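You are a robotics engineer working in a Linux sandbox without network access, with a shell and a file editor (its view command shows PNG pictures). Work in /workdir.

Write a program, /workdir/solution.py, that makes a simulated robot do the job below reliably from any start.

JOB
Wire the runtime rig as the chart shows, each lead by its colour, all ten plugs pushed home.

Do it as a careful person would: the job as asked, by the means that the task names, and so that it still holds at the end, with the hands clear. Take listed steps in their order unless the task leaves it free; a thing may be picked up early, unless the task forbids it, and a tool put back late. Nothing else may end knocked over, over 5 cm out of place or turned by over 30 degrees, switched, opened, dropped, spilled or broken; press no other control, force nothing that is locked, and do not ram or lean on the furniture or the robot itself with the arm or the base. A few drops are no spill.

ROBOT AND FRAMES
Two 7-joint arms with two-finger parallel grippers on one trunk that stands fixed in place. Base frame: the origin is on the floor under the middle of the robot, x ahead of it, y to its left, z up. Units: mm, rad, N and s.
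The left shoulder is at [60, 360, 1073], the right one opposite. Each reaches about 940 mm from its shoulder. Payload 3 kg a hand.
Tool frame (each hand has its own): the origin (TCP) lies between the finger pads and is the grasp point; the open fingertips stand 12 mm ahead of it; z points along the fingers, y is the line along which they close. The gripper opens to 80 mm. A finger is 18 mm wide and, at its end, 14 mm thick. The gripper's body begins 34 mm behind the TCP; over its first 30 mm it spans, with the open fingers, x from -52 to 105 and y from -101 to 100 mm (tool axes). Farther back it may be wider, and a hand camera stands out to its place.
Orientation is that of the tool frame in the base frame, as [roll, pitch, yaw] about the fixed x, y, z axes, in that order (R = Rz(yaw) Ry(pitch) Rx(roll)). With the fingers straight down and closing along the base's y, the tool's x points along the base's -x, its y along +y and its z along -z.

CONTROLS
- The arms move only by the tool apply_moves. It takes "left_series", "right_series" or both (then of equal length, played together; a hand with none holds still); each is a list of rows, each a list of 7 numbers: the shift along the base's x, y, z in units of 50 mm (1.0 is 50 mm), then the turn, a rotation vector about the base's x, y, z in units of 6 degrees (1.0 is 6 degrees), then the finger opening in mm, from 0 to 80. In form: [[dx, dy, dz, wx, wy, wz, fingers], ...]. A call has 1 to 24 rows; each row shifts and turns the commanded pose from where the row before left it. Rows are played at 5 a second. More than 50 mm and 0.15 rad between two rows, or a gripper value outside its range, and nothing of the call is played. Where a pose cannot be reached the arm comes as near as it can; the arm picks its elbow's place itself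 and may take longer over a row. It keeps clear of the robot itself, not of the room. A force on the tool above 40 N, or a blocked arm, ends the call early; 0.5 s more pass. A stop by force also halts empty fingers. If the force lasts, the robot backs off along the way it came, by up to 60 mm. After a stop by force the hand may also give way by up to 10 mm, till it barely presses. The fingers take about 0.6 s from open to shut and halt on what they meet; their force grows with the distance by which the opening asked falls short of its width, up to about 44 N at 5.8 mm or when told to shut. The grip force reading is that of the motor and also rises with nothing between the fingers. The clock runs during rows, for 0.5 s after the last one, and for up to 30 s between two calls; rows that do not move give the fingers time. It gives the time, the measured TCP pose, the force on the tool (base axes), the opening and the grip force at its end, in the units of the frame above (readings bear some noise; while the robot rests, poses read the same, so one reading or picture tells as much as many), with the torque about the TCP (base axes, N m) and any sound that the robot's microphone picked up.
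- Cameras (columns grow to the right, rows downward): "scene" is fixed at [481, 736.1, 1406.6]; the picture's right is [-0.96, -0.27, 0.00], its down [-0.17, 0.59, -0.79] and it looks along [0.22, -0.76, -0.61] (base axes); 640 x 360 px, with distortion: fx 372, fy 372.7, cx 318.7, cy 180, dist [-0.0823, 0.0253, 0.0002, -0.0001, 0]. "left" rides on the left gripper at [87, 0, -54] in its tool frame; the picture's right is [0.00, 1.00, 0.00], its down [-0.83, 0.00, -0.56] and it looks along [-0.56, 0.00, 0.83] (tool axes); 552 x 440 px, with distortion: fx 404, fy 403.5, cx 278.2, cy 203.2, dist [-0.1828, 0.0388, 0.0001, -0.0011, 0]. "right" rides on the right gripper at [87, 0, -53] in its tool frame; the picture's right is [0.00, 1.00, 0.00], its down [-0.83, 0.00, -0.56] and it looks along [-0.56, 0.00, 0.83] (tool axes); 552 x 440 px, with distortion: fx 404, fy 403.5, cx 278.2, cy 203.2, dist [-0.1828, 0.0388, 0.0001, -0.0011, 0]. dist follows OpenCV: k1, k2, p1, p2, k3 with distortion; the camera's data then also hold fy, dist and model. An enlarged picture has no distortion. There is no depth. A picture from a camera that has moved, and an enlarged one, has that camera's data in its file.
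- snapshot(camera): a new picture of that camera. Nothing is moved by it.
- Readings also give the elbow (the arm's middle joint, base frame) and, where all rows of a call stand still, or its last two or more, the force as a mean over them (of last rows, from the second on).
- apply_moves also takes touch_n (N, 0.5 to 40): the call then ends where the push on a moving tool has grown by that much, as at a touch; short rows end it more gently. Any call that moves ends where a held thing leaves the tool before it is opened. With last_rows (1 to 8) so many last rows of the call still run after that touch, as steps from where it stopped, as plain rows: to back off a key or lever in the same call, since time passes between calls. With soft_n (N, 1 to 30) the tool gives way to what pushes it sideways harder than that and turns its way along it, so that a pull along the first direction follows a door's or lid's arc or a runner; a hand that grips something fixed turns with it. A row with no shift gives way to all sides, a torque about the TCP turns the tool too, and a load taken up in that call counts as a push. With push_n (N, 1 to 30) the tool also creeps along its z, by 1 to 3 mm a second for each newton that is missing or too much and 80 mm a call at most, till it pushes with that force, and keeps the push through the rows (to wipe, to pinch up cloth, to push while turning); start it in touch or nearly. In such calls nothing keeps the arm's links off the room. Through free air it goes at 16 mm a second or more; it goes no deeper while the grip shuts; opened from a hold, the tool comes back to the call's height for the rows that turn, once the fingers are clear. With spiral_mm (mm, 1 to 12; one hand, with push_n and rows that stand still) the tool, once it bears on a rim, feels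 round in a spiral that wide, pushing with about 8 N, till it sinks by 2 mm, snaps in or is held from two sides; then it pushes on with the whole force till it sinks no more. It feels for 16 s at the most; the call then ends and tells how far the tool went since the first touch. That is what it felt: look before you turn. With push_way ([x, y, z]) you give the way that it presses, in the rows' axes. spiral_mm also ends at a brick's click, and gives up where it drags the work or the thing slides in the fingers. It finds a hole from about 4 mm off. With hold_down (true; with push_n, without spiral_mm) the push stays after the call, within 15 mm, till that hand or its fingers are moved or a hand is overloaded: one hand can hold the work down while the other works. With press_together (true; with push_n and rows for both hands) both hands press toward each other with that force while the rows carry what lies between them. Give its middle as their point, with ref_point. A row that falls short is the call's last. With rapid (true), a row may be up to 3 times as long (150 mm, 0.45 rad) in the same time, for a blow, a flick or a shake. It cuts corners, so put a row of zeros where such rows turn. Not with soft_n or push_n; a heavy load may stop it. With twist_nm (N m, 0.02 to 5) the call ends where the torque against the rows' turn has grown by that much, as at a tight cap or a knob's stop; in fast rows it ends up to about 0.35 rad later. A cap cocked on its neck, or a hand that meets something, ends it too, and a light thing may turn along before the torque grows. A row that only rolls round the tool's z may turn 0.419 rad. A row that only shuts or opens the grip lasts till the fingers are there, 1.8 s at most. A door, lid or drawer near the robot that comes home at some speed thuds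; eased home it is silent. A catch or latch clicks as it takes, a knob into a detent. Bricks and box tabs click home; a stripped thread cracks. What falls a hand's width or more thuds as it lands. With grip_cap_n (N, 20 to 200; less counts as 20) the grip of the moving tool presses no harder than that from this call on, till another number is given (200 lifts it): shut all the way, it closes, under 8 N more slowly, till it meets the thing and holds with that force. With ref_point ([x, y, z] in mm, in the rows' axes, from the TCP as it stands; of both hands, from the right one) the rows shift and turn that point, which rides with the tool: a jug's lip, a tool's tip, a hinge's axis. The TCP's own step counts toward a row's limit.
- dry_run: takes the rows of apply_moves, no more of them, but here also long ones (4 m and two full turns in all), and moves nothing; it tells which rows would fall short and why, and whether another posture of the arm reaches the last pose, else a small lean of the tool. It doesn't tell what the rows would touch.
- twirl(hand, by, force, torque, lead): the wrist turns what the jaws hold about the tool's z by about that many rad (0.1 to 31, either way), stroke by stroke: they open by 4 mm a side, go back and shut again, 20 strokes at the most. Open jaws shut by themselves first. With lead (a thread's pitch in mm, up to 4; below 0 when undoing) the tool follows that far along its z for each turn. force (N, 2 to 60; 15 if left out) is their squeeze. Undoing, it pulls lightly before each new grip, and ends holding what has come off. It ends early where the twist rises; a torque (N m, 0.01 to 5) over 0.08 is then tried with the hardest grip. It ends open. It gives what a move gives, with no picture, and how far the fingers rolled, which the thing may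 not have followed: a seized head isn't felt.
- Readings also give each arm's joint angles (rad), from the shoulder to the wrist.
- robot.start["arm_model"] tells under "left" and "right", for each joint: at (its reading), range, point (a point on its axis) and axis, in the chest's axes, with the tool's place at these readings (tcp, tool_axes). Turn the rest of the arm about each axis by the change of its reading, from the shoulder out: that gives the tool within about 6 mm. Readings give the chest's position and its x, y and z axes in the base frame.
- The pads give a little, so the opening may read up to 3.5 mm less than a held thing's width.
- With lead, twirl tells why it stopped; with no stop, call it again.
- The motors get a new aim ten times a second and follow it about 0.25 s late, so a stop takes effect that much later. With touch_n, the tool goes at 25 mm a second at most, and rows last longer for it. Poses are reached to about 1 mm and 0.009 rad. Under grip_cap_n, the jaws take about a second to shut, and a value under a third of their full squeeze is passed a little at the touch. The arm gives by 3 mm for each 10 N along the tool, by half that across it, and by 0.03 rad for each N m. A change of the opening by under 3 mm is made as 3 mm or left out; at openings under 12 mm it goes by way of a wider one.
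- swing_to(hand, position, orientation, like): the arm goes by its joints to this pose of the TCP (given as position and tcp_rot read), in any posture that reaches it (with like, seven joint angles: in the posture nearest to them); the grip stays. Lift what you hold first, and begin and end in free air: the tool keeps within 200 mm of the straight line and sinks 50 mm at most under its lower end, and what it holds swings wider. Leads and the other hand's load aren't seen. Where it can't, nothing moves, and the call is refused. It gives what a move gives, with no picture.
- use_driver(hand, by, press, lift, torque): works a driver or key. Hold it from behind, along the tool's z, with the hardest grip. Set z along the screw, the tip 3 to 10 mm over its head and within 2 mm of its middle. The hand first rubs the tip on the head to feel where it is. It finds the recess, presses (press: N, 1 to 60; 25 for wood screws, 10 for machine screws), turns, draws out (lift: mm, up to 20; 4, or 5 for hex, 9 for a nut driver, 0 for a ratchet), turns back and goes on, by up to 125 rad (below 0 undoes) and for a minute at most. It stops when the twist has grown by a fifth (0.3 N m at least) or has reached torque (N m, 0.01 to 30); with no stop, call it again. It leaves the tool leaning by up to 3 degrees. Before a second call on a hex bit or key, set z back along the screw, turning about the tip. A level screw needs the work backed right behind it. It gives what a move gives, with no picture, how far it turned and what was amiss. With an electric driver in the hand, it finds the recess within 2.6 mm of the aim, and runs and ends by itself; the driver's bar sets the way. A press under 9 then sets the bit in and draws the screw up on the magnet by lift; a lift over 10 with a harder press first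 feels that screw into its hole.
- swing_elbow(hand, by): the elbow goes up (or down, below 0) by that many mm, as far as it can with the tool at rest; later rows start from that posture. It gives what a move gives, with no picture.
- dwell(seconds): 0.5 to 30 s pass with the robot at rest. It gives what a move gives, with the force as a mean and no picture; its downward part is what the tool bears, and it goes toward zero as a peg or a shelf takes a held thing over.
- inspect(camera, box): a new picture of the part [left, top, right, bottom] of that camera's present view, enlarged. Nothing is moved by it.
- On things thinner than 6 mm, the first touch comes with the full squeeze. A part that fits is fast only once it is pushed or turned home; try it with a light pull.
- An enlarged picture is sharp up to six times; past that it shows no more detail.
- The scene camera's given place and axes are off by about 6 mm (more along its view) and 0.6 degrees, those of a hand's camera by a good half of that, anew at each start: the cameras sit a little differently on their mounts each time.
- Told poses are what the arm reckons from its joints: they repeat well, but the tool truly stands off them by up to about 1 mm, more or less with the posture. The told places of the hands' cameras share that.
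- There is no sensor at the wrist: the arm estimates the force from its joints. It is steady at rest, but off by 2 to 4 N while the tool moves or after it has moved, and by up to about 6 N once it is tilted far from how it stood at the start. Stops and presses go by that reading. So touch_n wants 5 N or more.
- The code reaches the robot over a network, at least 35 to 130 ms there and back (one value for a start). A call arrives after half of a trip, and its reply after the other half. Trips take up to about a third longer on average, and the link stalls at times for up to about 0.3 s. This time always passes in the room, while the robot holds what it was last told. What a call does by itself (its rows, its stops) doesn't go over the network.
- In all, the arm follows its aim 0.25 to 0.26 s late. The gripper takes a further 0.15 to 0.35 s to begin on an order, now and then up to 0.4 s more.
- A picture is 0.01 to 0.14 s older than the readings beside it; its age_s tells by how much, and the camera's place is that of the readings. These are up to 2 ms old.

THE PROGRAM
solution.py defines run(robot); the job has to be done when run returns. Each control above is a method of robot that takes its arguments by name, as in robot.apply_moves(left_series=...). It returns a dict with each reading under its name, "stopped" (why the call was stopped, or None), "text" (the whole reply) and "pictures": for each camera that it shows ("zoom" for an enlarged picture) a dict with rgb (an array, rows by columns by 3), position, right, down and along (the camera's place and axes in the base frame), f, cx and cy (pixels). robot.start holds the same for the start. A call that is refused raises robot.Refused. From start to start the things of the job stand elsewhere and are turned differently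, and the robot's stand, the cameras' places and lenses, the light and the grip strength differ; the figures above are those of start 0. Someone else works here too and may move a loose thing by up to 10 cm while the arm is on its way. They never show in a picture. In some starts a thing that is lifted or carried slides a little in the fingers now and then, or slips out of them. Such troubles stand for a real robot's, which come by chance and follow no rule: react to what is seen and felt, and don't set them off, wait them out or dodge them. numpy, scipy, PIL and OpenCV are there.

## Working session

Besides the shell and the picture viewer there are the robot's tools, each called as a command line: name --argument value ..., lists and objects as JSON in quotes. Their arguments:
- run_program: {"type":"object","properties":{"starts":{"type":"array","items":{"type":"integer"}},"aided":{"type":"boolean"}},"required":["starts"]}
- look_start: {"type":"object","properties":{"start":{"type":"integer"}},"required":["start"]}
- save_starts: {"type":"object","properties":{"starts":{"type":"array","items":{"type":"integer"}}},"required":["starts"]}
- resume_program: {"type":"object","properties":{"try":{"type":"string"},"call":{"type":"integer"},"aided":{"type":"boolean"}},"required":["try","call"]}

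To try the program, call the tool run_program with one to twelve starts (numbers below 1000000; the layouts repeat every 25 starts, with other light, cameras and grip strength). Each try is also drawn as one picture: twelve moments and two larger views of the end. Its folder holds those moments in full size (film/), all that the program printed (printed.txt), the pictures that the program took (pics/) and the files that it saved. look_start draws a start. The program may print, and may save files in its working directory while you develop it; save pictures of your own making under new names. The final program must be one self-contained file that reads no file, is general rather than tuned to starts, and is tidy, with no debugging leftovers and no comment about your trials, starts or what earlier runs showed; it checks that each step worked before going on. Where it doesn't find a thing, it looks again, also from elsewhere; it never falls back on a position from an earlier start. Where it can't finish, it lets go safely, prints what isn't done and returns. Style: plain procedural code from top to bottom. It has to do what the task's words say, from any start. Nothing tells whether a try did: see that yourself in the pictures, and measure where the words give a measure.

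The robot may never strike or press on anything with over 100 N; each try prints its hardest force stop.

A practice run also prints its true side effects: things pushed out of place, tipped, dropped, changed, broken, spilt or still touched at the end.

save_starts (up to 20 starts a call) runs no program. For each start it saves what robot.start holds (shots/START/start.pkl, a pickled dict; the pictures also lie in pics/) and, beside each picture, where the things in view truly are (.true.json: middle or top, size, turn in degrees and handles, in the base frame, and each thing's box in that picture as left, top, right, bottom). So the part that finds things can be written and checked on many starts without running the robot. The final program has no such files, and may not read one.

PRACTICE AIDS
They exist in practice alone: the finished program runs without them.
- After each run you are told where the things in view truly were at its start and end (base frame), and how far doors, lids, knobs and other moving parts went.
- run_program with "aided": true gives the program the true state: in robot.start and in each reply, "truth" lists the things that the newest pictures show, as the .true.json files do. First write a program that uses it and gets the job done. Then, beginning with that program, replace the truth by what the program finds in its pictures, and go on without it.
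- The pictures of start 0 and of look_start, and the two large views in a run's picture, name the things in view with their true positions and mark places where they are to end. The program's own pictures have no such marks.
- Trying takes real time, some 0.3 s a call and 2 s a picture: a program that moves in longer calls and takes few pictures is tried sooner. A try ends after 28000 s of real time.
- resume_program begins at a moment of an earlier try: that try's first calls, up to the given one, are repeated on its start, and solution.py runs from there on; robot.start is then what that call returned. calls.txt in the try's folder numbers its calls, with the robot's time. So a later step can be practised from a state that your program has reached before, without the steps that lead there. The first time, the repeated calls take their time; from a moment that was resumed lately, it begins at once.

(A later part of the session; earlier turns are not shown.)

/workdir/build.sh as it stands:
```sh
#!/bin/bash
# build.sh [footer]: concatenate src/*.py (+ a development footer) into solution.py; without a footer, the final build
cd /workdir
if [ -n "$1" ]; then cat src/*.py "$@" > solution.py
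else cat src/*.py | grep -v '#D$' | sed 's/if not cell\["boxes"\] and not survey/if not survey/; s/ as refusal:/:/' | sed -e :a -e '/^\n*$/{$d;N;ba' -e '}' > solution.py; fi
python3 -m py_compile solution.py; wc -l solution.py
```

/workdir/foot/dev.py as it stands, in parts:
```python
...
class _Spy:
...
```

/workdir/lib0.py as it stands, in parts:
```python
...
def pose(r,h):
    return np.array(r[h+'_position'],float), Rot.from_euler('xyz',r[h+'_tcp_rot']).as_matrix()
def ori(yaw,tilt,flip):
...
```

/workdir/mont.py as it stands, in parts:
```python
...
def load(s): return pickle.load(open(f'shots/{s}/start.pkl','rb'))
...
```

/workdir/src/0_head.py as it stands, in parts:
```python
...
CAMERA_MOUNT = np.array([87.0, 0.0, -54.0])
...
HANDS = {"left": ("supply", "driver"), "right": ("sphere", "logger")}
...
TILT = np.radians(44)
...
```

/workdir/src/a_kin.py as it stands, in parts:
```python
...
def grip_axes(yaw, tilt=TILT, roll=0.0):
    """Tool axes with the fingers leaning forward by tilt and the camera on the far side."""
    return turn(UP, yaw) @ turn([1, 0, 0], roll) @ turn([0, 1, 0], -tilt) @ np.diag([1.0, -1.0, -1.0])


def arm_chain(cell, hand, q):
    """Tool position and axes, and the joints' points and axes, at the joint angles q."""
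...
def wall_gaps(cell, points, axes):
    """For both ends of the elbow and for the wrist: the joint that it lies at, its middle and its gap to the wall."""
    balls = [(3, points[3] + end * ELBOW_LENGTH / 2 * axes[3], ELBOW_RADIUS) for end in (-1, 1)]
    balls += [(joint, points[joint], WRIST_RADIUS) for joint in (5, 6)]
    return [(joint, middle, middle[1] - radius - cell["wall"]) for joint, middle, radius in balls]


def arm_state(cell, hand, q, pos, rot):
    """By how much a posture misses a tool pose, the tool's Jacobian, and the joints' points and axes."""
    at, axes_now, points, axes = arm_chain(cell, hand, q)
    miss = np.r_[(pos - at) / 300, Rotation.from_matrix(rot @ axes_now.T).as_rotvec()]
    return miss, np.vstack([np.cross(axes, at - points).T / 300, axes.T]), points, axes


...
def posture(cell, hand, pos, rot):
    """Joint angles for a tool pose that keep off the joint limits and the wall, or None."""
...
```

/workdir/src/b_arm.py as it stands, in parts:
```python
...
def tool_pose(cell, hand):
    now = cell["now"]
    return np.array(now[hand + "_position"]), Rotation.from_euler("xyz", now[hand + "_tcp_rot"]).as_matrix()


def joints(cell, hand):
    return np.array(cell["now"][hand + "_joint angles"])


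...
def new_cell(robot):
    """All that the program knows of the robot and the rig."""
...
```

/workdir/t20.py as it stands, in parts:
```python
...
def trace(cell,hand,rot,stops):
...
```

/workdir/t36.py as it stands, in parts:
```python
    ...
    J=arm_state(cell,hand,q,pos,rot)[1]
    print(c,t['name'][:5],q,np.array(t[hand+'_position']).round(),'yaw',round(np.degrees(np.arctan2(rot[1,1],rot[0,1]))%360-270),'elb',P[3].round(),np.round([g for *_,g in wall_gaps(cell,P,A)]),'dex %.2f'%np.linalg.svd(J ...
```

```bash
cd /workdir; cat t30.py; cat > t37.py <<'E'
import sys; from dev import *
run='021_start33'
tr={t['call']:t for t in pickle.load(open(f'runs/{run}/trace.pkl','rb'))}
cells=pickle.load(open(f'runs/{run}/cells.pkl','rb')); cell=cells[max(c for c in cells if c<327)]
q0=np.array(tr[324]['right_joint angles'])
rot=grip_axes(0,.66)
for tilt in (.77,.66,.56):
    print(tilt,posture(cell,'right',np.array([615,-122,815]),grip_axes(0,tilt)))
pos0,rot0=arm_chain(cell,'right',q0)[:2]; tilt=np.arccos(-rot0[2,2]); print(tilt)
q1=posture(cell,'right',np.array([615,-122,815]),grip_axes(0,tilt))
q=q0.copy()
for s in np.linspace(0,1,21):
    qq=q0+s*(q1-q0); pos,rot,P,A=arm_chain(cell,'right',qq)
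    for _ in range(3):
        miss,J=arm_state(cell,'right',q,pos,rot)[:2]; q=q+np.linalg.pinv(J)@miss
    P2,A2=arm_chain(cell,'right',q)[2:]
    print('%.2f'%s,qq,pos.round(),round(np.degrees(np.arctan2(rot[1,1],rot[0,1]))%360-270),round(wall_gaps(cell,P,A)[0][2]),'dex %.2f'%np.linalg.svd(arm_state(cell,'right',qq,pos,rot)[1],compute_uv=False)[-1],'|',q,round(wall_gaps(cell,P2,A2)[0][2]))
print(cell['arms']['right']['range'].T)
E
python3 t37.py; grep -h "swing_to" runs/021_start35/calls.txt | sed -n 40,44p | cut -c1-400
```

```text
from dev import *
rows=[]
for f in sorted(glob.glob('runs/020_*/trace.pkl')):
    run=f.split('/')[1]; tr=[t for t in pickle.load(open(f,'rb')) if 'right_joint angles' in t]
    cells=pickle.load(open(f'runs/{run}/cells.pkl','rb')); cell=cells[min(cells)]
    for a,b in zip(tr,tr[1:]):
        if b['name']!='swing_to': continue
        h=max(HANDS,key=lambda h:np.abs(np.subtract(a[h+'_joint angles'],b[h+'_joint angles'])).max())
        qa,qb=np.array(a[h+'_joint angles']),np.array(b[h+'_joint angles'])
        if run=='020_start10' and b['call'] in(367,385): qb=np.array([-0.02,0.58,0.39,2.09,-1.99,0.39,-1.01])
        sv=[np.linalg.svd(arm_state(cell,h,qa+s*(qb-qa),np.zeros(3),np.eye(3))[1],compute_uv=False)[-1] for s in np.linspace(0,1,9)]
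        rows.append((min(sv),run,b['call'],h,qa,qb,b['time']-a['time'],bool(b['stopped'])))
rows.sort(key=lambda r:r[0]); print(len(rows),np.percentile([r[0] for r in rows],[1,5,25,50]))
for r in rows[:14]: print(round(r[0],3),r[1][4:],*r[2:6],round(r[6],1),r[7])
print()
for r in sorted(rows,key=lambda r:min(r[4][5],r[5][5]))[:14]: print(round(r[0],3),r[1][4:],*r[2:6],round(r[6],1),r[7])
0.77 [-0.02  0.57  0.42  2.11 -2.19  0.49 -0.81]
0.66 [-0.01  0.58  0.38  2.09 -1.98  0.38 -1.01]
0.56 [-0.    0.58  0.35  2.09 -1.74  0.32 -1.24]
0.6602763084778827
0.00 [-0.16  0.77  0.41  1.98 -2.13 -0.42 -2.22] [520. -78. 816.] 80 31 dex 0.17 | [-0.16  0.77  0.4   1.98 -2.14 -0.42 -2.22] 31
0.05 [-0.16  0.76  0.4   1.98 -2.13 -0.38 -2.16] [525. -78. 813.] 76 33 dex 0.16 | [-0.15  0.75  0.39  1.99 -2.11 -0.39 -2.17] 34
0.10 [-0.15  0.75  0.4   1.99 -2.12 -0.34 -2.1 ] [530. -78. 811.] 72 35 dex 0.15 | [-0.13  0.74  0.38  2.   -2.08 -0.35 -2.13] 38
0.15 [-0.14  0.74  0.4   2.   -2.11 -0.3  -2.04] [535. -78. 809.] 68 38 dex 0.13 | [-0.12  0.73  0.38  2.01 -2.05 -0.31 -2.1 ] 40
0.20 [-0.13  0.73  0.4   2.   -2.11 -0.26 -1.97] [540. -79. 807.] 64 40 dex 0.12 | [-0.12  0.72  0.38  2.02 -2.02 -0.27 -2.06] 41
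0.25 [-0.13  0.72  0.4   2.01 -2.1  -0.22 -1.91] [545. -80. 805.] 60 42 dex 0.12 | [-0.13  0.71  0.39  2.04 -1.98 -0.22 -2.03] 41
0.30 [-0.12  0.71  0.4   2.01 -2.09 -0.18 -1.85] [550. -82. 803.] 56 44 dex 0.11 | [-0.14  0.71  0.41  2.05 -1.96 -0.16 -2.01] 38
0.35 [-0.11  0.7   0.4   2.02 -2.08 -0.14 -1.79] [555. -83. 802.] 52 47 dex 0.11 | [-0.18  0.71  0.45  2.06 -1.94 -0.1  -1.97] 34
0.40 [-0.1   0.69  0.39  2.02 -2.08 -0.1  -1.73] [560. -85. 801.] 48 49 dex 0.11 | [-0.21  0.71  0.49  2.07 -1.94 -0.04 -1.92] 29
0.45 [-0.09  0.68  0.39  2.03 -2.07 -0.06 -1.67] [565. -87. 801.] 44 51 dex 0.11 | [-0.23  0.71  0.53  2.07 -1.95  0.02 -1.85] 26
0.50 [-0.09  0.67  0.39  2.03 -2.06 -0.02 -1.61] [570. -89. 801.] 40 53 dex 0.12 | [-0.25  0.71  0.55  2.08 -1.97  0.07 -1.79] 23
0.55 [-0.08  0.66  0.39  2.04 -2.05  0.02 -1.55] [575. -92. 801.] 36 55 dex 0.13 | [-0.26  0.71  0.57  2.08 -1.98  0.12 -1.72] 22
0.60 [-0.07  0.65  0.39  2.05 -2.05  0.06 -1.49] [580. -94. 801.] 32 57 dex 0.14 | [-0.27  0.71  0.59  2.08 -1.99  0.17 -1.65] 22
0.65 [-0.06  0.64  0.39  2.05 -2.04  0.1  -1.43] [585. -97. 802.] 28 59 dex 0.15 | [-0.28  0.71  0.61  2.09 -1.99  0.22 -1.58] 21
0.70 [-0.06  0.63  0.39  2.06 -2.03  0.14 -1.37] [ 589. -100.  802.] 24 61 dex 0.16 | [-0.28  0.7   0.62  2.09 -2.    0.27 -1.51] 22
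0.75 [-0.05  0.62  0.38  2.06 -2.02  0.18 -1.31] [ 594. -104.  804.] 20 63 dex 0.17 | [-0.28  0.7   0.63  2.09 -2.01  0.31 -1.44] 22
0.80 [-0.04  0.61  0.38  2.07 -2.02  0.22 -1.25] [ 598. -107.  805.] 16 65 dex 0.19 | [-0.29  0.69  0.64  2.1  -2.01  0.36 -1.37] 23
0.85 [-0.03  0.6   0.38  2.07 -2.01  0.26 -1.19] [ 603. -110.  807.] 12 67 dex 0.20 | [-0.29  0.68  0.65  2.1  -2.01  0.4  -1.31] 24
0.90 [-0.03  0.59  0.38  2.08 -2.    0.3  -1.13] [ 607. -114.  810.] 8 69 dex 0.22 | [-0.29  0.68  0.66  2.11 -2.01  0.44 -1.24] 25
0.95 [-0.02  0.58  0.38  2.08 -1.99  0.34 -1.07] [ 611. -118.  812.] 4 71 dex 0.23 | [-0.29  0.67  0.66  2.11 -2.02  0.49 -1.17] 26
1.00 [-0.01  0.58  0.38  2.09 -1.99  0.38 -1.01] [ 615. -122.  815.] 0 73 dex 0.25 | [-0.28  0.66  0.67  2.11 -2.02  0.53 -1.11] 28
[[-2.86 -1.73 -2.86  0.1  -2.86 -0.58 -3.65]
 [ 2.86  1.73  2.86  3.04  2.86  3.12  2.08]]
231 391.7 s swing_to
233 393.3 s swing_to
235 403.4 s swing_to
236 405.9 s swing_to
238 407.6 s swing_to
```

```bash
cd /workdir; cat > t38.py <<'E'
from dev import *
rows=[]
for f in sorted(glob.glob('runs/021_*/trace.pkl')+glob.glob('runs/020_*/trace.pkl')):
    run=f.split('/')[1]; tr=[t for t in pickle.load(open(f,'rb')) if 'right_joint angles' in t]
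    cells=pickle.load(open(f'runs/{run}/cells.pkl','rb')); cell=cells[min(cells)]
    for a,b in zip(tr,tr[1:]):
        if b['name']!='swing_to' or b['call']<min(cells): continue
        h=max(HANDS,key=lambda h:np.abs(np.subtract(a[h+'_joint angles'],b[h+'_joint angles'])).max())
        qa,qb=np.array(a[h+'_joint angles']),np.array(b[h+'_joint angles'])
        sv=[np.linalg.svd(arm_state(cell,h,qa+s*(qb-qa),np.zeros(3),np.eye(3))[1],compute_uv=False)[-1] for s in np.linspace(0,1,13)]
        like=None
        if min(sv)<.16 or np.random.rand()<.1:
            like=posture(cell,h,np.array(b[h+'_position']),Rotation.from_euler('xyz',b[h+'_tcp_rot']).as_matrix())
        gap=min(wall_gaps(cell,*arm_chain(cell,h,qa+s*(qb-qa))[2:])[0][2] for s in np.linspace(0,1,7))
        rows.append((min(sv),run,b['call'],h,qa,qb,b['time']-a['time'],bool(b['stopped']),np.nan if like is None else np.abs(like-qb).max(),gap,np.argmin(sv),np.abs(qa-qb).max()))
pickle.dump(rows,open('tmp/swings.pkl','wb'))
rows.sort(key=lambda r:r[0]); print(len(rows),np.percentile([r[0] for r in rows],[1,5,25,50]))
for lo,hi in zip((0,.06,.08,.1,.11,.12,.13,.14,.16),(.06,.08,.1,.11,.12,.13,.14,.16,1)):
    R=[r for r in rows if lo<=r[0]<hi]; d=np.array([r[8] for r in R]); d=d[~np.isnan(d)]
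    print(lo,hi,len(R),sum(r[3]=='right' for r in R),'dev',np.percentile(d,[50,90,100]) if len(d) else '')
for r in [r for r in rows if r[3]=='right'][:32]: print(round(r[0],3),r[1][4:],r[2],r[4],r[5],round(r[6],1),r[7],'dev %.2f gap %.0f'%r[8:10],r[10])
E
python3 t38.py
```

```text
1969 [0.04 0.11 0.16 0.22]
0 0.06 54 54 dev [0.03 0.14 0.14]
0.06 0.08 7 7 dev [0.11 0.12 0.12]
0.08 0.1 21 21 dev [0.04 0.1  0.1 ]
0.1 0.11 29 25 dev [0.05 0.1  0.13]
0.11 0.12 37 37 dev [0.03 0.14 0.25]
0.12 0.13 43 37 dev [0.03 0.22 0.64]
0.13 0.14 44 39 dev [0.04 0.08 0.6 ]
0.14 0.16 227 186 dev [0.03 0.07 0.59]
0.16 1 1507 747 dev [0.04 0.06 0.26]
0.005 start33 343 [-0.14 -0.32  0.23  2.74 -0.43  0.27 -2.35] [-0.15  0.81  0.38  1.89 -2.19 -0.45 -2.15] 3.2 False dev 0.01 gap 32 8
0.007 start33 317 [-0.13 -0.31  0.23  2.74 -0.46  0.27 -2.32] [-0.16  0.78  0.4   1.96 -2.15 -0.43 -2.22] 3.1 False dev 0.01 gap 32 8
0.012 start32 383 [-0.31  0.01  0.65  2.48 -0.59  0.32 -2.18] [-0.13  0.85  0.27  1.73 -2.15 -0.47 -2.01] 2.9 False dev 0.01 gap 29 8
0.018 start31 471 [-0.48 -0.02  0.79  2.51 -0.55  0.3  -2.23] [-0.29  0.85  0.21  1.71 -2.01 -0.43 -2.  ] 2.8 False dev 0.01 gap 29 9
0.021 start33 810 [-2.31  0.32  2.61  2.77 -0.93  0.39 -1.93] [-0.14 -0.31  0.23  2.73 -0.44  0.28 -2.34] 13.2 False dev 0.03 gap -7 6
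0.022 start33 258 [-2.07  0.23  2.42  2.66 -0.9   0.41 -1.92] [-0.38 -0.16  0.71  2.62 -1.85  0.23 -0.9 ] 8.0 False dev 0.05 gap 10 6
0.023 start33 378 [-1.68  0.18  2.17  2.57 -0.91  0.48 -1.79] [-0.43 -0.18  0.72  2.63 -1.93  0.18 -0.85] 5.5 False dev 0.03 gap 28 5
0.024 start33 536 [-1.46  0.15  1.93  2.52 -0.9   0.47 -1.83] [-0.15 -0.32  0.25  2.73 -0.42  0.28 -2.36] 17.1 False dev 0.04 gap 36 3
0.024 start33 498 [-2.21  0.3   2.57  2.74 -0.93  0.42 -1.87] [-0.17 -0.32  0.26  2.74 -0.43  0.27 -2.34] 5.2 False dev 0.06 gap -2 6
0.027 start35 510 [-1.66  0.2   2.14  2.57 -0.93  0.48 -1.78] [-0.43 -0.18  0.68  2.63 -2.02  0.16 -0.79] 5.3 False dev 0.03 gap 29 5
0.027 start33 822 [-2.22  0.3   2.57  2.75 -0.94  0.42 -1.88] [-0.14 -0.31  0.24  2.74 -0.45  0.27 -2.33] 16.1 False dev 0.03 gap -3 6
0.029 start33 474 [-2.11  0.28  2.52  2.71 -0.94  0.45 -1.82] [-0.14 -0.31  0.23  2.73 -0.44  0.28 -2.34] 11.0 False dev 0.03 gap 2 5
0.029 start33 480 [-2.22  0.3   2.57  2.75 -0.93  0.42 -1.88] [-0.13 -0.31  0.23  2.73 -0.45  0.28 -2.34] 16.9 False dev 0.02 gap -3 6
0.029 start33 486 [-2.21  0.3   2.57  2.74 -0.94  0.43 -1.87] [-0.13 -0.31  0.23  2.73 -0.46  0.27 -2.33] 16.0 False dev 0.03 gap -2 6
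0.029 start46 453 [-0.09  0.51  0.17  2.17 -1.3  -0.16 -2.26] [-0.1   0.67  0.23  1.89 -2.29 -0.13 -1.28] 2.2 False dev 0.02 gap 39 3
0.029 start33 816 [-2.21  0.3   2.57  2.74 -0.93  0.42 -1.88] [-0.14 -0.31  0.23  2.73 -0.45  0.27 -2.34] 12.3 False dev 0.03 gap -3 6
0.03 start33 528 [-2.21  0.3   2.57  2.74 -0.94  0.42 -1.87] [-0.13 -0.31  0.23  2.73 -0.44  0.28 -2.34] 10.1 False dev 0.02 gap -3 6
0.031 start33 831 [-2.23  0.39  2.62  2.75 -0.88  0.51 -1.94] [-0.14 -0.31  0.23  2.73 -0.44  0.28 -2.35] 5.3 False dev 0.03 gap -22 6
0.035 start8 280 [-0.08 -0.31  0.16  2.73 -0.49  0.28 -2.32] [-0.18  0.95  0.56  1.8  -2.18 -0.34 -2.14] 3.1 False dev 0.02 gap 42 8
0.036 start33 380 [-0.43 -0.18  0.72  2.63 -1.93  0.18 -0.85] [-2.29  0.32  2.6   2.77 -0.94  0.4  -1.91] 4.0 False dev 0.14 gap -7 5
0.036 start33 493 [-2.21  0.3   2.57  2.74 -0.93  0.43 -1.87] [-0.4  -0.16  0.73  2.62 -1.86  0.22 -0.89] 4.4 False dev 0.03 gap -2 7
0.036 start33 495 [-0.4  -0.16  0.73  2.62 -1.86  0.22 -0.89] [-2.21  0.3   2.57  2.74 -0.93  0.42 -1.87] 3.9 False dev 0.13 gap -2 5
0.037 start33 510 [-0.4  -0.16  0.73  2.62 -1.88  0.21 -0.88] [-2.21  0.3   2.57  2.74 -0.92  0.42 -1.89] 4.0 False dev 0.13 gap -2 5
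0.038 start33 490 [-0.39 -0.16  0.72  2.62 -1.86  0.21 -0.89] [-2.21  0.3   2.58  2.74 -0.93  0.42 -1.88] 4.0 False dev 0.13 gap -2 5
0.04 start33 407 [-2.19  0.32  2.6   2.72 -0.88  0.48 -1.89] [-0.55 -0.12  0.59  2.58 -1.57 -0.09 -1.58] 4.0 False dev 0.03 gap -5 12
0.04 start33 408 [-0.55 -0.12  0.59  2.58 -1.57 -0.09 -1.58] [-0.19  0.37  0.37  2.39 -2.66  0.3  -0.51] 2.2 False dev 0.01 gap 33 0
0.04 start33 387 [-0.38 -0.15  0.74  2.62 -1.81  0.24 -0.92] [-2.14  0.28  2.54  2.72 -0.93  0.45 -1.84] 3.9 False dev 0.13 gap 2 5
0.041 start33 820 [-0.4  -0.16  0.72  2.62 -1.88  0.21 -0.89] [-2.22  0.3   2.57  2.75 -0.94  0.42 -1.88] 4.0 False dev 0.14 gap -3 5
0.042 start33 478 [-0.38 -0.16  0.7   2.62 -1.84  0.22 -0.91] [-2.22  0.3   2.57  2.75 -0.93  0.42 -1.88] 4.0 False dev 0.14 gap -3 5
0.042 start8 458 [-0.23  0.28  0.79  2.24 -1.63  0.59 -1.16] [-0.9   0.06  1.56  2.5  -1.56  0.54 -1.03] 12.6 False dev 0.04 gap 74 12
0.042 start8 460 [-0.9   0.06  1.56  2.5  -1.56  0.54 -1.03] [-0.08 -0.31  0.16  2.73 -0.5   0.28 -2.31] 14.4 False dev 0.01 gap 60 0
0.042 start33 826 [-0.39 -0.16  0.71  2.62 -1.86  0.21 -0.9 ] [-2.22  0.3   2.57  2.74 -0.94  0.42 -1.88] 4.0 False dev 0.14 gap -3 5
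```

```bash
cd /workdir; cat > t39.py <<'E'
import sys; from dev import *
for run,c0,c1,tilt in (('021_start33',324,327,.66),('021_start35',372,375,None),('020_start10',364,367,None)):
    tr={t['call']:t for t in pickle.load(open(f'runs/{run}/trace.pkl','rb'))}
    cells=pickle.load(open(f'runs/{run}/cells.pkl','rb')); cell=cells[max(c for c in cells if c<c1)]
    q0=np.array(tr[c0]['right_joint angles']); qs=np.array(tr[c1]['right_joint angles'])
    print(run,[round(tr[c]['time'],1) for c in range(c0,c1+1)])
    pos0,rot0=arm_chain(cell,'right',q0)[:2]; tilt=np.arccos(-rot0[2,2])
    pos,rot=np.array([615,-122,815.]),grip_axes(0,tilt)
    q=posture(cell,'right',pos,rot)
    for k in range(12):
        d=q-q0; s=(qs-q0)@d/(d@d); print(q,'s %.2f res %.2f dist %.2f'%(s,np.linalg.norm(qs-q0-s*d),np.linalg.norm(d)))
        J=arm_state(cell,'right',q,pos,rot)[1]; n=np.linalg.svd(J)[2][-1]; n*=np.sign(n[2])
        q=q+.3*n
        for _ in range(4):
            miss,J=arm_state(cell,'right',q,pos,rot)[:2]; q=q+np.linalg.pinv(J)@miss
E
python3 t39.py | head -30; python3 - <<'E'
import pickle,numpy as np
np.set_printoptions(precision=2,suppress=True,linewidth=200)
rows=pickle.load(open('/workdir/tmp/swings.pkl','rb'))
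R=[r for r in rows if r[3]=='right' and (r[4][5]<-.1)]
for r in sorted(R,key=lambda r:r[4][5])[:30]: print(round(r[0],3),r[1][4:],r[2],r[4],r[5],round(r[6],1),r[7],'dev %.2f gap %.0f'%r[8:10])
E
```

```text
0.09 start32 395 [-0.11  0.84  0.26  1.73 -2.15 -0.49 -2.  ] [-0.01  0.85  0.55  1.72 -1.68  0.61 -1.32] 2.4 False dev 0.04 gap 31
0.125 start10 403 [-0.13  0.85  0.37  1.76 -2.32 -0.48 -1.96] [-0.01  0.58  0.38  2.09 -1.98  0.38 -1.01] 3.0 False dev 0.01 gap 38
0.175 start12 269 [-0.42  0.96  0.53  1.7  -2.38 -0.47 -2.01] [-0.42  0.68  0.61  2.06 -2.33  0.45 -0.96] 3.1 False dev nan gap 62
0.088 start31 482 [-0.29  0.82  0.22  1.7  -2.11 -0.45 -1.89] [-0.18  0.78  0.55  1.82 -1.79  0.44 -1.4 ] 1.9 False dev 0.04 gap 31
0.143 start31 481 [-0.27  0.84  0.19  1.71 -2.01 -0.45 -1.99] [-0.29  0.82  0.22  1.7  -2.11 -0.45 -1.89] 1.2 False dev 0.02 gap 31
0.111 start33 353 [-0.15  0.79  0.38  1.9  -2.17 -0.44 -2.15] [ 0.    0.58  0.37  2.09 -1.99  0.38 -0.99] 3.3 False dev 0.02 gap 31
0.154 start33 327 [-0.16  0.77  0.41  1.98 -2.13 -0.42 -2.22] [-0.45  0.87  0.72  2.05 -2.21 -0.08 -2.07] 2.7 True dev 0.57 gap -24
0.132 start35 395 [-0.14  0.79  0.36  1.91 -2.08 -0.41 -2.16] [-0.47  0.89  0.72  2.02 -2.14 -0.02 -2.06] 2.1 True dev 0.60 gap -25
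0.137 start10 385 [-0.14  0.79  0.36  1.92 -2.07 -0.4  -2.17] [-0.44  0.87  0.71  2.01 -2.19 -0.03 -1.96] 2.9 True dev 0.53 gap -19
0.115 start13 319 [-0.31  0.8   0.4   1.89 -2.17 -0.4  -2.09] [-0.18  0.66  0.44  1.99 -2.    0.35 -1.14] 3.0 False dev 0.02 gap 35
0.123 start10 367 [-0.14  0.77  0.37  1.97 -1.99 -0.4  -2.27] [-0.43  0.87  0.7   2.03 -2.13 -0.08 -2.11] 3.0 True dev 0.58 gap -19
0.122 start35 375 [-0.15  0.77  0.38  1.96 -2.03 -0.39 -2.22] [-0.47  0.89  0.73  2.05 -2.08 -0.04 -2.18] 2.1 True dev 0.64 gap -26
0.111 start38 363 [-0.34  0.8   0.41  1.91 -2.13 -0.38 -2.12] [-0.2   0.67  0.47  1.99 -2.    0.36 -1.15] 2.8 False dev 0.03 gap 36
0.16 start22 304 [-0.45  0.96  0.55  1.72 -2.32 -0.38 -1.99] [-0.37  0.77  0.56  1.89 -2.23  0.41 -1.1 ] 2.6 False dev 0.03 gap 62
0.151 start43 311 [-0.58  0.95  0.54  1.74 -2.2  -0.35 -2.06] [-0.55  0.81  0.65  1.9  -2.29  0.38 -1.18] 2.4 False dev 0.03 gap 71
0.143 start19 318 [-0.31  0.81  0.5   1.89 -2.29 -0.34 -1.97] [-0.22  0.57  0.5   2.15 -2.11  0.4  -0.99] 2.8 False dev 0.02 gap 47
0.151 start26 385 [-0.61  0.94  0.58  1.81 -2.15 -0.3  -2.12] [-0.65  0.73  0.74  2.09 -2.42  0.45 -1.05] 2.8 False dev 0.04 gap 70
0.14 start8 293 [-0.23  0.95  0.61  1.84 -2.16 -0.28 -2.16] [-0.03  0.58  0.42  2.1  -2.18  0.47 -0.83] 3.4 False dev 0.02 gap 33
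0.159 start1 350 [-0.63  0.96  0.61  1.8  -2.19 -0.27 -2.09] [-0.65  0.73  0.74  2.09 -2.41  0.45 -1.06] 2.9 False dev 0.03 gap 65
0.091 start26 262 [-0.45  0.96  0.62  1.85 -2.13 -0.25 -2.19] [-0.33  0.78  0.77  1.95 -0.81  0.75  0.48] 4.4 False dev 0.04 gap 118
0.118 start6 363 [-0.36  0.83  0.43  1.78 -2.21 -0.24 -1.77] [-0.18  0.76  0.44  1.83 -1.86  0.35 -1.33] 1.8 False dev 0.02 gap 29
0.097 start6 403 [-0.33  0.7   0.22  1.88 -2.14 -0.2  -1.57] [-0.51  0.13  0.66  2.37 -1.97  0.25 -1.03] 1.8 False dev 0.04 gap 27
0.129 start32 320 [-0.16  0.99  0.46  1.51 -2.26 -0.2  -1.64] [ 0.01  0.75  0.41  1.83 -1.92  0.53 -1.06] 1.9 False dev 0.03 gap 34
0.123 start35 402 [-0.28  0.67  0.59  1.98 -2.34 -0.19 -1.64] [-1.3   0.23  1.95  2.52 -0.99  0.59 -1.61] 3.0 False dev 0.08 gap -1
0.138 start31 363 [-0.39  0.83  0.47  1.77 -2.34 -0.18 -1.59] [-0.17  0.76  0.42  1.83 -1.86  0.33 -1.33] 1.6 False dev 0.04 gap 25
0.029 start46 453 [-0.09  0.51  0.17  2.17 -1.3  -0.16 -2.26] [-0.1   0.67  0.23  1.89 -2.29 -0.13 -1.28] 2.2 False dev 0.02 gap 39
0.123 start33 332 [-0.45  0.74  0.7   2.11 -2.18 -0.15 -2.05] [-0.28  0.04  0.91  2.47 -1.54  0.51 -1.05] 2.2 False dev 0.03 gap -18
0.12 start46 463 [-0.08  0.66  0.21  1.9  -2.26 -0.14 -1.3 ] [-0.04  0.74  0.49  1.88 -1.57  0.45 -1.46] 2.7 False dev 0.03 gap 41
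0.105 start11 325 [-0.09  0.98  0.39  1.49 -2.11 -0.13 -1.64] [ 0.02  0.76  0.33  1.79 -2.01  0.38 -1.08] 2.1 False dev 0.02 gap 51
0.137 start10 372 [-0.45  0.81  0.7   2.06 -2.21 -0.12 -2.01] [-0.27  0.03  0.9   2.48 -1.55  0.5  -1.03] 2.3 False dev 0.04 gap -21Traceback (most recent call last):
  File "/workdir/t39.py", line 6, in <module>
    print(run,[round(tr[c]['time'],1) for c in range(c0,c1+1)])
                     ~~~~~^^^^^^^^
KeyError: 'time'
```

```bash
cd /workdir; sed -i "s/round(tr\[c\]\['time'\],1)/tr[c].get('time')/" t39.py; python3 t39.py | head -30
```

```text
021_start33 [532.0, None, None, 534.7]
[-0.01  0.58  0.38  2.09 -1.99  0.38 -1.01] s 0.17 res 0.52 dist 1.49
[-0.2   0.63  0.57  2.11 -2.    0.48 -1.07] s 0.24 res 0.46 dist 1.48
[-0.37  0.71  0.76  2.12 -2.03  0.58 -1.14] s 0.28 res 0.39 dist 1.54
[-0.52  0.82  0.93  2.14 -2.07  0.71 -1.22] s 0.30 res 0.31 dist 1.64
[-0.65  0.97  1.07  2.16 -2.12  0.84 -1.31] s 0.30 res 0.24 dist 1.78
[-0.75  1.14  1.18  2.18 -2.19  0.99 -1.4 ] s 0.28 res 0.19 dist 1.94
[-0.83  1.33  1.27  2.21 -2.27  1.13 -1.51] s 0.26 res 0.17 dist 2.12
[-0.89  1.54  1.33  2.23 -2.37  1.27 -1.62] s 0.24 res 0.18 dist 2.31
[-0.94  1.74  1.38  2.25 -2.47  1.39 -1.74] s 0.22 res 0.20 dist 2.49
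[-0.98  1.95  1.42  2.27 -2.59  1.5  -1.87] s 0.20 res 0.23 dist 2.69
[-1.02  2.16  1.44  2.29 -2.72  1.59 -2.01] s 0.18 res 0.26 dist 2.88
[-1.06  2.36  1.44  2.3  -2.86  1.66 -2.16] s 0.16 res 0.29 dist 3.06
021_start35 [614.3, None, None, 616.4]
[-0.04  0.58  0.4   2.09 -1.99  0.4  -1.01] s 0.13 res 0.58 dist 1.47
[-0.22  0.63  0.6   2.11 -2.01  0.49 -1.08] s 0.21 res 0.53 dist 1.47
[-0.39  0.72  0.78  2.13 -2.04  0.6  -1.15] s 0.26 res 0.46 dist 1.54
[-0.54  0.84  0.95  2.14 -2.08  0.72 -1.23] s 0.29 res 0.39 dist 1.65
[-0.67  0.99  1.09  2.17 -2.13  0.86 -1.32] s 0.29 res 0.32 dist 1.80
[-0.76  1.17  1.19  2.19 -2.2   1.01 -1.42] s 0.28 res 0.27 dist 1.97
[-0.84  1.36  1.28  2.21 -2.28  1.15 -1.52] s 0.26 res 0.24 dist 2.15
[-0.9   1.56  1.34  2.23 -2.38  1.29 -1.63] s 0.24 res 0.23 dist 2.33
[-0.95  1.77  1.39  2.25 -2.49  1.41 -1.76] s 0.22 res 0.24 dist 2.53
[-0.99  1.98  1.42  2.27 -2.61  1.52 -1.89] s 0.20 res 0.26 dist 2.72
[-1.03  2.18  1.44  2.29 -2.74  1.6  -2.03] s 0.19 res 0.28 dist 2.91
[-1.06  2.39  1.44  2.3  -2.88  1.66 -2.18] s 0.17 res 0.31 dist 3.10
020_start10 [576.5, None, None, 579.5]
[-0.02  0.58  0.39  2.09 -2.    0.4  -0.99] s 0.18 res 0.53 dist 1.52
[-0.21  0.63  0.59  2.11 -2.02  0.49 -1.06] s 0.24 res 0.46 dist 1.53
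[-0.38  0.71  0.77  2.13 -2.05  0.6  -1.14] s 0.28 res 0.39 dist 1.59
```

```bash
cd /workdir; ls foot; cat > foot/x1.py <<'E'

def run(robot):
    robot = _Spy(robot); cell = new_cell(robot)
    cells = _pk.load(open("/workdir/runs/021_start33/cells.pkl", "rb")); old = cells[max(c for c in cells if c < 326)]
    cell.update({k: v for k, v in old.items() if k != "aim"})
    np.set_printoptions(precision=2)
    hand = "right"; q0 = joints(cell, hand); p0, r0 = tool_pose(cell, hand)
    q1 = posture(cell, hand, np.array([615, -122, 815.]), grip_axes(0, .66))
    def swing(q):
        pos, rot = arm_chain(cell, hand, q)[:2]
        t = cell["now"]["time"]
        cell["now"] = robot.swing_to(hand=hand, position=list(pos), like=list(q), orientation=list(Rotation.from_matrix(rot).as_euler("xyz")))
        print(q, joints(cell, hand), round(wall_gaps(cell, *arm_chain(cell, hand, joints(cell, hand))[2:])[0][2]), round(cell["now"]["time"] - t, 1), cell["now"]["stopped"])
    for n in (6, 3, 2):
        print(n)
        for s in np.linspace(0, 1, n + 1)[1:]: swing(q0 + s * (q1 - q0))
        swing(q0)
    print("whole"); swing(q1); swing(q0); print(cell["now"]["text"][:600])
E
./build.sh foot/dev.py foot/x1.py
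```

```text
dev.py
survey.py
t_elbow.py
x1.py
1706 solution.py
```

resume_program --try "021_start33" --call 326 --aided true

```text
start 33: the program ran to its end; ended at 559 s after 16 calls; force stops 0; side effects: rig white lead a is still touched; picture: runs/022_start33/film.png
truly, at the start (base frame, mm): black lead middle [471.0, 122.0, 743.0]; black plug middle [558.0, 178.0, 746.0], turned -76.0 degrees; black plug middle [574.0, 114.0, 746.0], turned -76.0 degrees; red lead middle [474.0, 304.0, 743.0]; red plug middle [578.0, 300.0, 746.0], turned -111.0 degrees; red plug middle [554.0, 238.0, 746.0], turned -111.0 degrees; yellow lead middle [514.0, 15.0, 743.0]; yellow plug middle [604.0, 61.0, 746.0], turned -82.0 degrees; yellow plug middle [613.0, -4.0, 746.0], turned -82.0 degrees; green lead middle [470.0, -251.0, 743.0]; green plug middle [543.0, -179.0, 746.0], turned -64.0 degrees; green plug middle [572.0, -239.0, 746.0], turned -64.0 degrees; white lead middle [408.0, 38.0, 741.0]; white plug middle [510.0, 27.0, 746.0], turned -116.0 degrees; white plug middle [482.0, -33.0, 746.0], turned -115.0 degrees; runtime logger middle [750.0, -232.0, 795.0], turned -90.0 degrees
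truly, at the end (base frame, mm): black lead middle [593.0, 214.0, 767.0]; black plug middle [677.0, 311.0, 782.0], turned -90.0 degrees; black plug middle [679.0, 121.0, 782.0], turned -90.0 degrees; red lead middle [582.0, 214.0, 763.0]; red plug middle [677.0, 255.0, 782.0], turned -90.0 degrees; red plug middle [679.0, 175.0, 782.0], turned -90.0 degrees; yellow lead middle [581.0, 26.0, 762.0]; yellow plug middle [674.0, 66.0, 782.0], turned -89.0 degrees; yellow plug middle [673.0, -13.0, 781.0], turned -90.0 degrees; green lead middle [470.0, -251.0, 743.0]; white lead middle [548.0, -208.0, 772.0]; white plug middle [563.0, -79.0, 790.0], turned -40.0 degrees; white plug middle [677.0, -260.0, 782.0], turned -90.0 degrees; light sphere middle [770.0, -67.0, 817.0], turned -90.0 degrees; runtime logger middle [750.0, -232.0, 795.0], turned -90.0 degrees; driver box middle [751.0, 121.0, 788.0], turned -90.0 degrees
 2.03 -2.02 -0.16 -1.88] 45 1.0 None
[-0.09  0.67  0.39  2.03 -2.06 -0.02 -1.61] [-0.09  0.67  0.39  2.03 -2.08 -0.02 -1.6 ] 52 1.1 None
[-0.06  0.64  0.39  2.05 -2.03  0.12 -1.41] [-0.05  0.64  0.37  2.05 -2.04  0.1  -1.4 ] 61 1.0 None
[-0.04  0.61  0.38  2.07 -2.01  0.25 -1.21] [-0.02  0.61  0.37  2.07 -2.02  0.24 -1.2 ] 69 1.1 None
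[-0.01  0.58  0.38  2.09 -1.98  0.38 -1.01] [-0.02  0.58  0.39  2.09 -1.99  0.39 -1.01] 72 1.0 None
[-0.17  0.77  0.41  1.98 -2.13 -0.42 -2.22] [-0.45  0.84  0.76  2.05 -2.44  0.07 -1.61] -18 3.3 stopped (right hand): the arm was blocked (forearm on something outside); the commanded pose is now the measured one
3
[-0.11  0.7   0.4   2.02 -2.08 -0.15 -1.81] [-0.11  0.7   0.4   2.01 -2.1  -0.15 -1.8 ] 46 1.5 None
[-0.06  0.64  0.39  2.05 -2.03  0.12 -1.41] [-0.05  0.64  0.37  2.05 -2.03  0.11 -1.41] 62 1.3 None
[-0.01  0.58  0.38  2.09 -1.98  0.38 -1.01] [ 0.    0.57  0.36  2.09 -1.99  0.38 -0.99] 75 1.3 None
[-0.17  0.77  0.41  1.98 -2.13 -0.42 -2.22] [-0.48  0.86  0.78  2.06 -2.38  0.09 -1.69] -25 3.3 stopped (right hand): the arm was blocked (forearm on something outside); the commanded pose is now the measured one
2
[-0.09  0.67  0.39  2.03 -2.06 -0.02 -1.61] [-0.08  0.67  0.39  2.03 -2.06 -0.02 -1.61] 54 1.4 None
[-0.01  0.58  0.38  2.09 -1.98  0.38 -1.01] [ 0.    0.57  0.37  2.09 -1.98  0.38 -1.01] 74 1.6 None
[-0.17  0.77  0.41  1.98 -2.13 -0.42 -2.22] [-0.49  0.87  0.79  2.07 -2.36  0.1  -1.72] -30 2.5 stopped (right hand): the arm was blocked (forearm on something outside); the commanded pose is now the measured one
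whole
[-0.01  0.58  0.38  2.09 -1.98  0.38 -1.01] [ 0.01  0.57  0.36  2.09 -1.98  0.37 -1.  ] 75 2.2 None
[-0.17  0.77  0.41  1.98 -2.13 -0.42 -2.22] [-0.49  0.87  0.79  2.07 -2.34  0.11 -1.74] -29 2.4 stopped (right hand): the arm was blocked (forearm on something outside); the commanded pose is now the measured one
time: 559.3
left_position: [521.2, 398.0, 1010.2]
left_tcp_rot: [-3.138, -0.498, 0.297]
left_force: [0.2, 1.1, 3.8]
left_torque: [0.28, 0.17, 0.11]
left_gripper_width: 19.6
left_gripper_force: 0.1
left_joint angles: [0.415, -0.344, -0.579, 2.709, -0.85, 0.325, -2.269]
left_elbow: [40.0, 417.9, 1394.2]
right_position: [557.8, -85.4, 800.7]
right_tcp_rot: [3.131, -0.649, 0.876]
right_force: [1.5, -2.1, -1.1]
right_torque: [0.4, 0.24, 0.18]
right_gripper_width: 9.7
right_gripper_force: 41.6
right_joint angles: [-0.489, 0.867, 0.787, 2.072, -2.339, 0.106, -1.735]
right_elbow: [332.8, -439.0, 1233.
```

```bash
cd /workdir; grep -h "travel" runs/0{18,19,20,21}*/log.txt | cut -c1-260 | sed 's/swing_to refused//' | awk '{$1="";print}' | sort | uniq -c | sort -rn | cut -c1-250 | head -40; grep -l travel runs/0{18,19,20,21}*/log.txt
```

```text
      3  travel: no route right [ 411. -174.6 950. ]
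      2  travel: no route right [ 457.7 -219. 965.3]
      1  travel: no route right [581.3 -63.7 950.7]
      1  travel: no route right [581. -63.5 950.7]
      1  travel: no route right [579.4 -97.3 811.1]
      1  travel: no route right [579.3 -97.4 811.1]
      1  travel: no route right [579.3 -96.9 811.1]
      1  travel: no route right [ 702.2 -143.4 815. ]
      1  travel: no route right [ 702.2 -143.1 815. ]
      1  travel: no route right [ 702. -143.3 815. ]
      1  travel: no route right [ 581.3 -227.4 950.7]
      1  travel: no route right [ 580. -229.3 950.7]
      1  travel: no route right [ 573. -107.4 810.7]
      1  travel: no route right [ 528.8 -258.5 808.2]
      1  travel: no route right [ 516.6 -298.5 808.2]
      1  travel: no route right [ 503.5 -181.8 808.2]
      1  travel: no route right [ 503.2 -181.8 808.2]
      1  travel: no route right [ 457.7 -219.1 965.3]
      1  travel refused left [537.3 157.5 965.3] it found no way there; nothing moved
      1  travel refused left [507.6 202.6 965.3] it found no way there; nothing moved
      1  travel refused left [ 521.3 -201.9 811.1] it found no way there; nothing moved
      1  travel refused left [ 521. -202.3 811.1] it found no way there; nothing moved
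      1  travel refused left [ 520.7 -202. 811.1] it found no way there; nothing moved
      1  travel refused left [ 511.7 -246.8 808.2] it found no way there; nothing moved
      1  travel refused left [ 501.5 -244.1 808.2] it found no way there; nothing moved
      1  travel refused left [ 499.2 -200.6 811.2] it found no way there; nothing moved
      1  travel refused left [ 499.1 -200.2 811.2] it found no way there; nothing moved
      1  travel refused left [ 498.7 -200.3 811.2] it found no way there; nothing moved
      1  travel refused left [ 480.8 -232.7 811.1] it found no way there; nothing moved
      1  travel refused left [ 480.2 -232.8 811.1] it found no way there; nothing moved
      1  travel failed right [540.2 -84.6 950. ] [540. -86.4 945.8] None
      1  travel failed right [490.1 -75.5 950.7] [568.6 -81.6 808. ] stopped (right hand): the arm was blocked; the commanded pose is now the measured one
      1  travel failed right [ 615.3 -122. 815. ] [554.9 -77.3 807. ] stopped (right hand): the arm was blocked (forearm on something outside); the commanded pose is now the measured one
      1  travel failed right [ 615.3 -119.9 815. ] [539.3 -76.5 805.1] stopped (right hand): the arm was blocked (forearm on something outside); the commanded pose is now the measured one
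      1  travel failed right [ 615.2 -121.4 815. ] [554.5 -77.6 806.8] stopped (right hand): the arm was blocked (forearm on something outside); the commanded pose is now the measured one
      1  travel failed right [ 615. -122. 815.] [570.7 -86.2 806. ] stopped (right hand): the arm was blocked (forearm on something outside); the commanded pose is now the measured one
      1  travel failed right [ 615. -121.5 815. ] [569.2 -81.9 805.6] stopped (right hand): the arm was blocked (forearm on something outside); the commanded pose is now the measured one
      1  travel failed right [ 588.9 -130.2 830. ] [577.4 -99.5 821.1] stopped (right hand): the arm was blocked (forearm on something outside); the commanded pose is now the measured one
      1  travel failed right [ 491. -174.6 950. ] [ 494.9 -176.3 943.5] None
runs/018_start19/log.txt
runs/020_start10/log.txt
runs/020_start19/log.txt
runs/020_start8/log.txt
runs/021_start29/log.txt
runs/021_start33/log.txt
runs/021_start35/log.txt
runs/021_start38/log.txt
runs/021_start46/log.txt
```

```bash
cd /workdir; grep -H "travel" runs/0{20,21}*/log.txt | grep -E "refused|no route" | cut -c6-90 | awk 'NR%1==0' | tr '\n' ';' | sed 's/log.txt://g; s/it found no way there; nothing moved//g; s/travel//g'; cat > t40.py <<'E'
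from dev import *
run='021_start33'
cells=pickle.load(open(f'runs/{run}/cells.pkl','rb')); cell=cells[min(cells)]
def dex(h,q): return np.linalg.svd(arm_state(cell,h,q,np.zeros(3),np.eye(3))[1],compute_uv=False)[-1]
for h,ys in (('right',(-284,-200,-120,-40)),('left',(40,160,240,370))):
  for cx in (465,515,565):
    for y in ys:
        out=''
        for tilt in (TILT,TILT-.35):
            rot=grip_axes(0.1 if h=='left' else -0.1,tilt); q=posture(cell,h,np.array([cx,y,1050])-rot@CAMERA_MOUNT,rot)
            out+=f'{q} {dex(h,q):.2f} | ' if q is not None else 'None | '
        print(h,cx,y,out)
E
python3 t40.py
```

```text
020_start19/[346]  refused left [ 501.5 -244.1 808.2] it found no way t;020_start8/[401] : no route right [ 411. -174.6 950. ];020_start8/[437] : no route right [ 411. -174.6 950. ];020_start8/[473] : no route right [ 411. -174.6 950. ];021_start29/[523] : no route right [ 702.2 -143.1 815. ];021_start29/[542] : no route right [ 702.2 -143.4 815. ];021_start29/[561] : no route right [ 702. -143.3 815. ];021_start33/[382] : no route right [ 528.8 -258.5 808.2];021_start33/[475]  refused left [ 499.2 -200.6 811.2] it found no way t;021_start33/[481]  refused left [ 498.7 -200.3 811.2] it found no way t;021_start33/[487]  refused left [ 499.1 -200.2 811.2] it found no way t;021_start33/[492] : no route right [ 503.5 -181.8 808.2];021_start33/[497] : no route right [ 503.2 -181.8 808.2];021_start33/[497] : no route right [ 580. -229.3 950.7];021_start33/[497] : no route right [581. -63.5 950.7];021_start33/[529]  refused left [ 480.2 -232.8 811.1] it found no way t;021_start33/[531] : no route right [ 457.7 -219.  965.3];021_start33/[537]  refused left [ 480.8 -232.7 811.1] it found no way t;021_start33/[539] : no route right [ 457.7 -219.  965.3];021_start33/[561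] : no route right [ 457.7 -219.1 965.3];021_start33/[811]  refused left [ 520.7 -202.  811.1] it found no way t;021_start33/[817]  refused left [ 521.3 -201.9 811.1] it found no way t;021_start33/[823]  refused left [ 521. -202.3 811.1] it found no way th;021_start33/[828] : no route right [ 516.6 -298.5 808.2];021_start33/[830] : no route right [ 581.3 -227.4 950.7];021_start33/[830] : no route right [581.3 -63.7 950.7];021_start35/[404] : no route right [579.4 -97.3 811.1];021_start35/[409] : no route right [579.3 -97.4 811.1];021_start35/[414] : no route right [579.3 -96.9 811.1];021_start35/[429] : no route right [ 573. -107.4 810.7];021_start38/[16]  refused left [537.3 157.5 965.3] it found no way ther;021_start46/[164]  refused left [507.6 202.6 965.3] it found no way the;right 465 -284 [-0.25 -0.33  0.39  2.76 -2.38  0.09 -0.52] 0.15 | None | 
right 465 -200 [-2.37  0.3   2.74  2.8  -1.84  0.43 -0.99] 0.23 | None | 
right 465 -120 [-1.81  0.22  2.42  2.69 -1.66  0.6  -1.  ] 0.31 | [-2.05  0.3   2.67  2.74 -0.91  0.52 -1.67] 0.32 | 
right 465 -40 [-0.91  0.2   1.71  2.53 -1.54  0.75 -1.  ] 0.15 | [-1.28  0.23  2.08  2.55 -0.96  0.66 -1.5 ] 0.30 | 
right 515 -284 [-0.36 -0.18  0.46  2.62 -2.34  0.11 -0.6 ] 0.14 | [ 0.08 -0.36  0.09  2.91 -0.39  0.21 -2.5 ] 0.22 | 
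right 515 -200 [-0.45 -0.17  0.75  2.62 -1.9   0.19 -0.86] 0.16 | [-2.38  0.29  2.73  2.76 -0.86  0.38 -1.93] 0.26 | 
right 515 -120 [-1.44  0.13  1.98  2.56 -1.69  0.52 -1.03] 0.25 | [-1.86  0.2   2.41  2.62 -0.9   0.49 -1.74] 0.30 | 
right 515 -40 [-0.32  0.13  1.03  2.42 -1.53  0.62 -1.05] 0.29 | [-0.95  0.19  1.67  2.44 -0.93  0.62 -1.59] 0.15 | 
right 565 -284 [-0.69 -0.04  0.76  2.49 -2.25  0.13 -0.75] 0.14 | [-0.02 -0.21  0.18  2.76 -0.36  0.19 -2.54] 0.18 | 
right 565 -200 [-0.49 -0.01  0.75  2.5  -1.88  0.26 -0.97] 0.19 | [-2.15  0.17  2.46  2.63 -0.83  0.36 -2.  ] 0.25 | 
right 565 -120 [-0.32  0.09  0.79  2.43 -1.67  0.43 -1.07] 0.25 | [-1.39  0.12  1.89  2.5  -0.85  0.46 -1.84] 0.18 | 
right 565 -40 [-0.26  0.26  0.92  2.3  -1.58  0.65 -1.12] 0.34 | [-0.5   0.2   1.17  2.33 -0.9   0.6  -1.69] 0.22 | 
left 465 40 [-0.16 -0.05  0.94  2.53 -1.41  0.54 -1.02] 0.26 | [-0.86  0.8   1.76  2.5  -1.39  1.15 -1.29] 0.47 | 
left 465 160 [-0.22 -0.29  0.69  2.74 -1.67  0.23 -0.93] 0.16 | [-1.35  0.99  1.93  2.75 -1.48  1.17 -1.47] 0.48 | 
left 465 240 [-0.48 -0.37  0.74  2.73 -2.21  0.05 -0.53] 0.15 | [ 1.1  -0.67 -0.85  2.9  -1.24  0.67 -1.77] 0.34 | 
left 465 370 [ 0.4  -0.37 -0.61  2.81 -2.48  0.16 -0.86] 0.16 | None | 
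left 515 40 [-0.39  0.14  1.1   2.42 -1.54  0.63 -1.05] 0.28 | [-0.82  0.74  1.65  2.4  -1.37  1.07 -1.38] 0.45 | 
left 515 160 [-0.32 -0.13  0.73  2.6  -1.74  0.28 -0.96] 0.19 | [-1.29  0.91  1.83  2.63 -1.48  1.09 -1.53] 0.49 | 
left 515 240 [-0.41 -0.18  0.62  2.63 -2.1   0.15 -0.75] 0.15 | [ 0.77 -0.36 -0.54  2.81 -0.94  0.38 -1.99] 0.26 | 
left 515 370 [ 0.74 -0.26 -0.91  2.66 -2.44  0.17 -0.88] 0.15 | [ 0.84 -0.64 -1.04  2.84 -1.25  0.52 -2.18] 0.30 | 
left 565 40 [-0.45  0.36  1.14  2.3  -1.64  0.75 -1.12] 0.36 | [-0.75  0.68  1.52  2.28 -1.34  0.99 -1.48] 0.43 | 
left 565 160 [-0.44  0.03  0.81  2.47 -1.76  0.34 -1.03] 0.22 | [-1.21  0.83  1.72  2.5  -1.46  1.01 -1.61] 0.48 | 
left 565 240 [-0.49 -0.03  0.66  2.51 -2.03  0.19 -0.89] 0.17 | [-1.49  0.9   1.78  2.6  -1.5   0.98 -1.75] 0.46 | 
left 565 370 [ 1.3  -0.29 -1.46  2.54 -2.29  0.22 -1.08] 0.17 | [ 0.78 -0.33 -0.92  2.73 -0.92  0.29 -2.37] 0.24 | 
```

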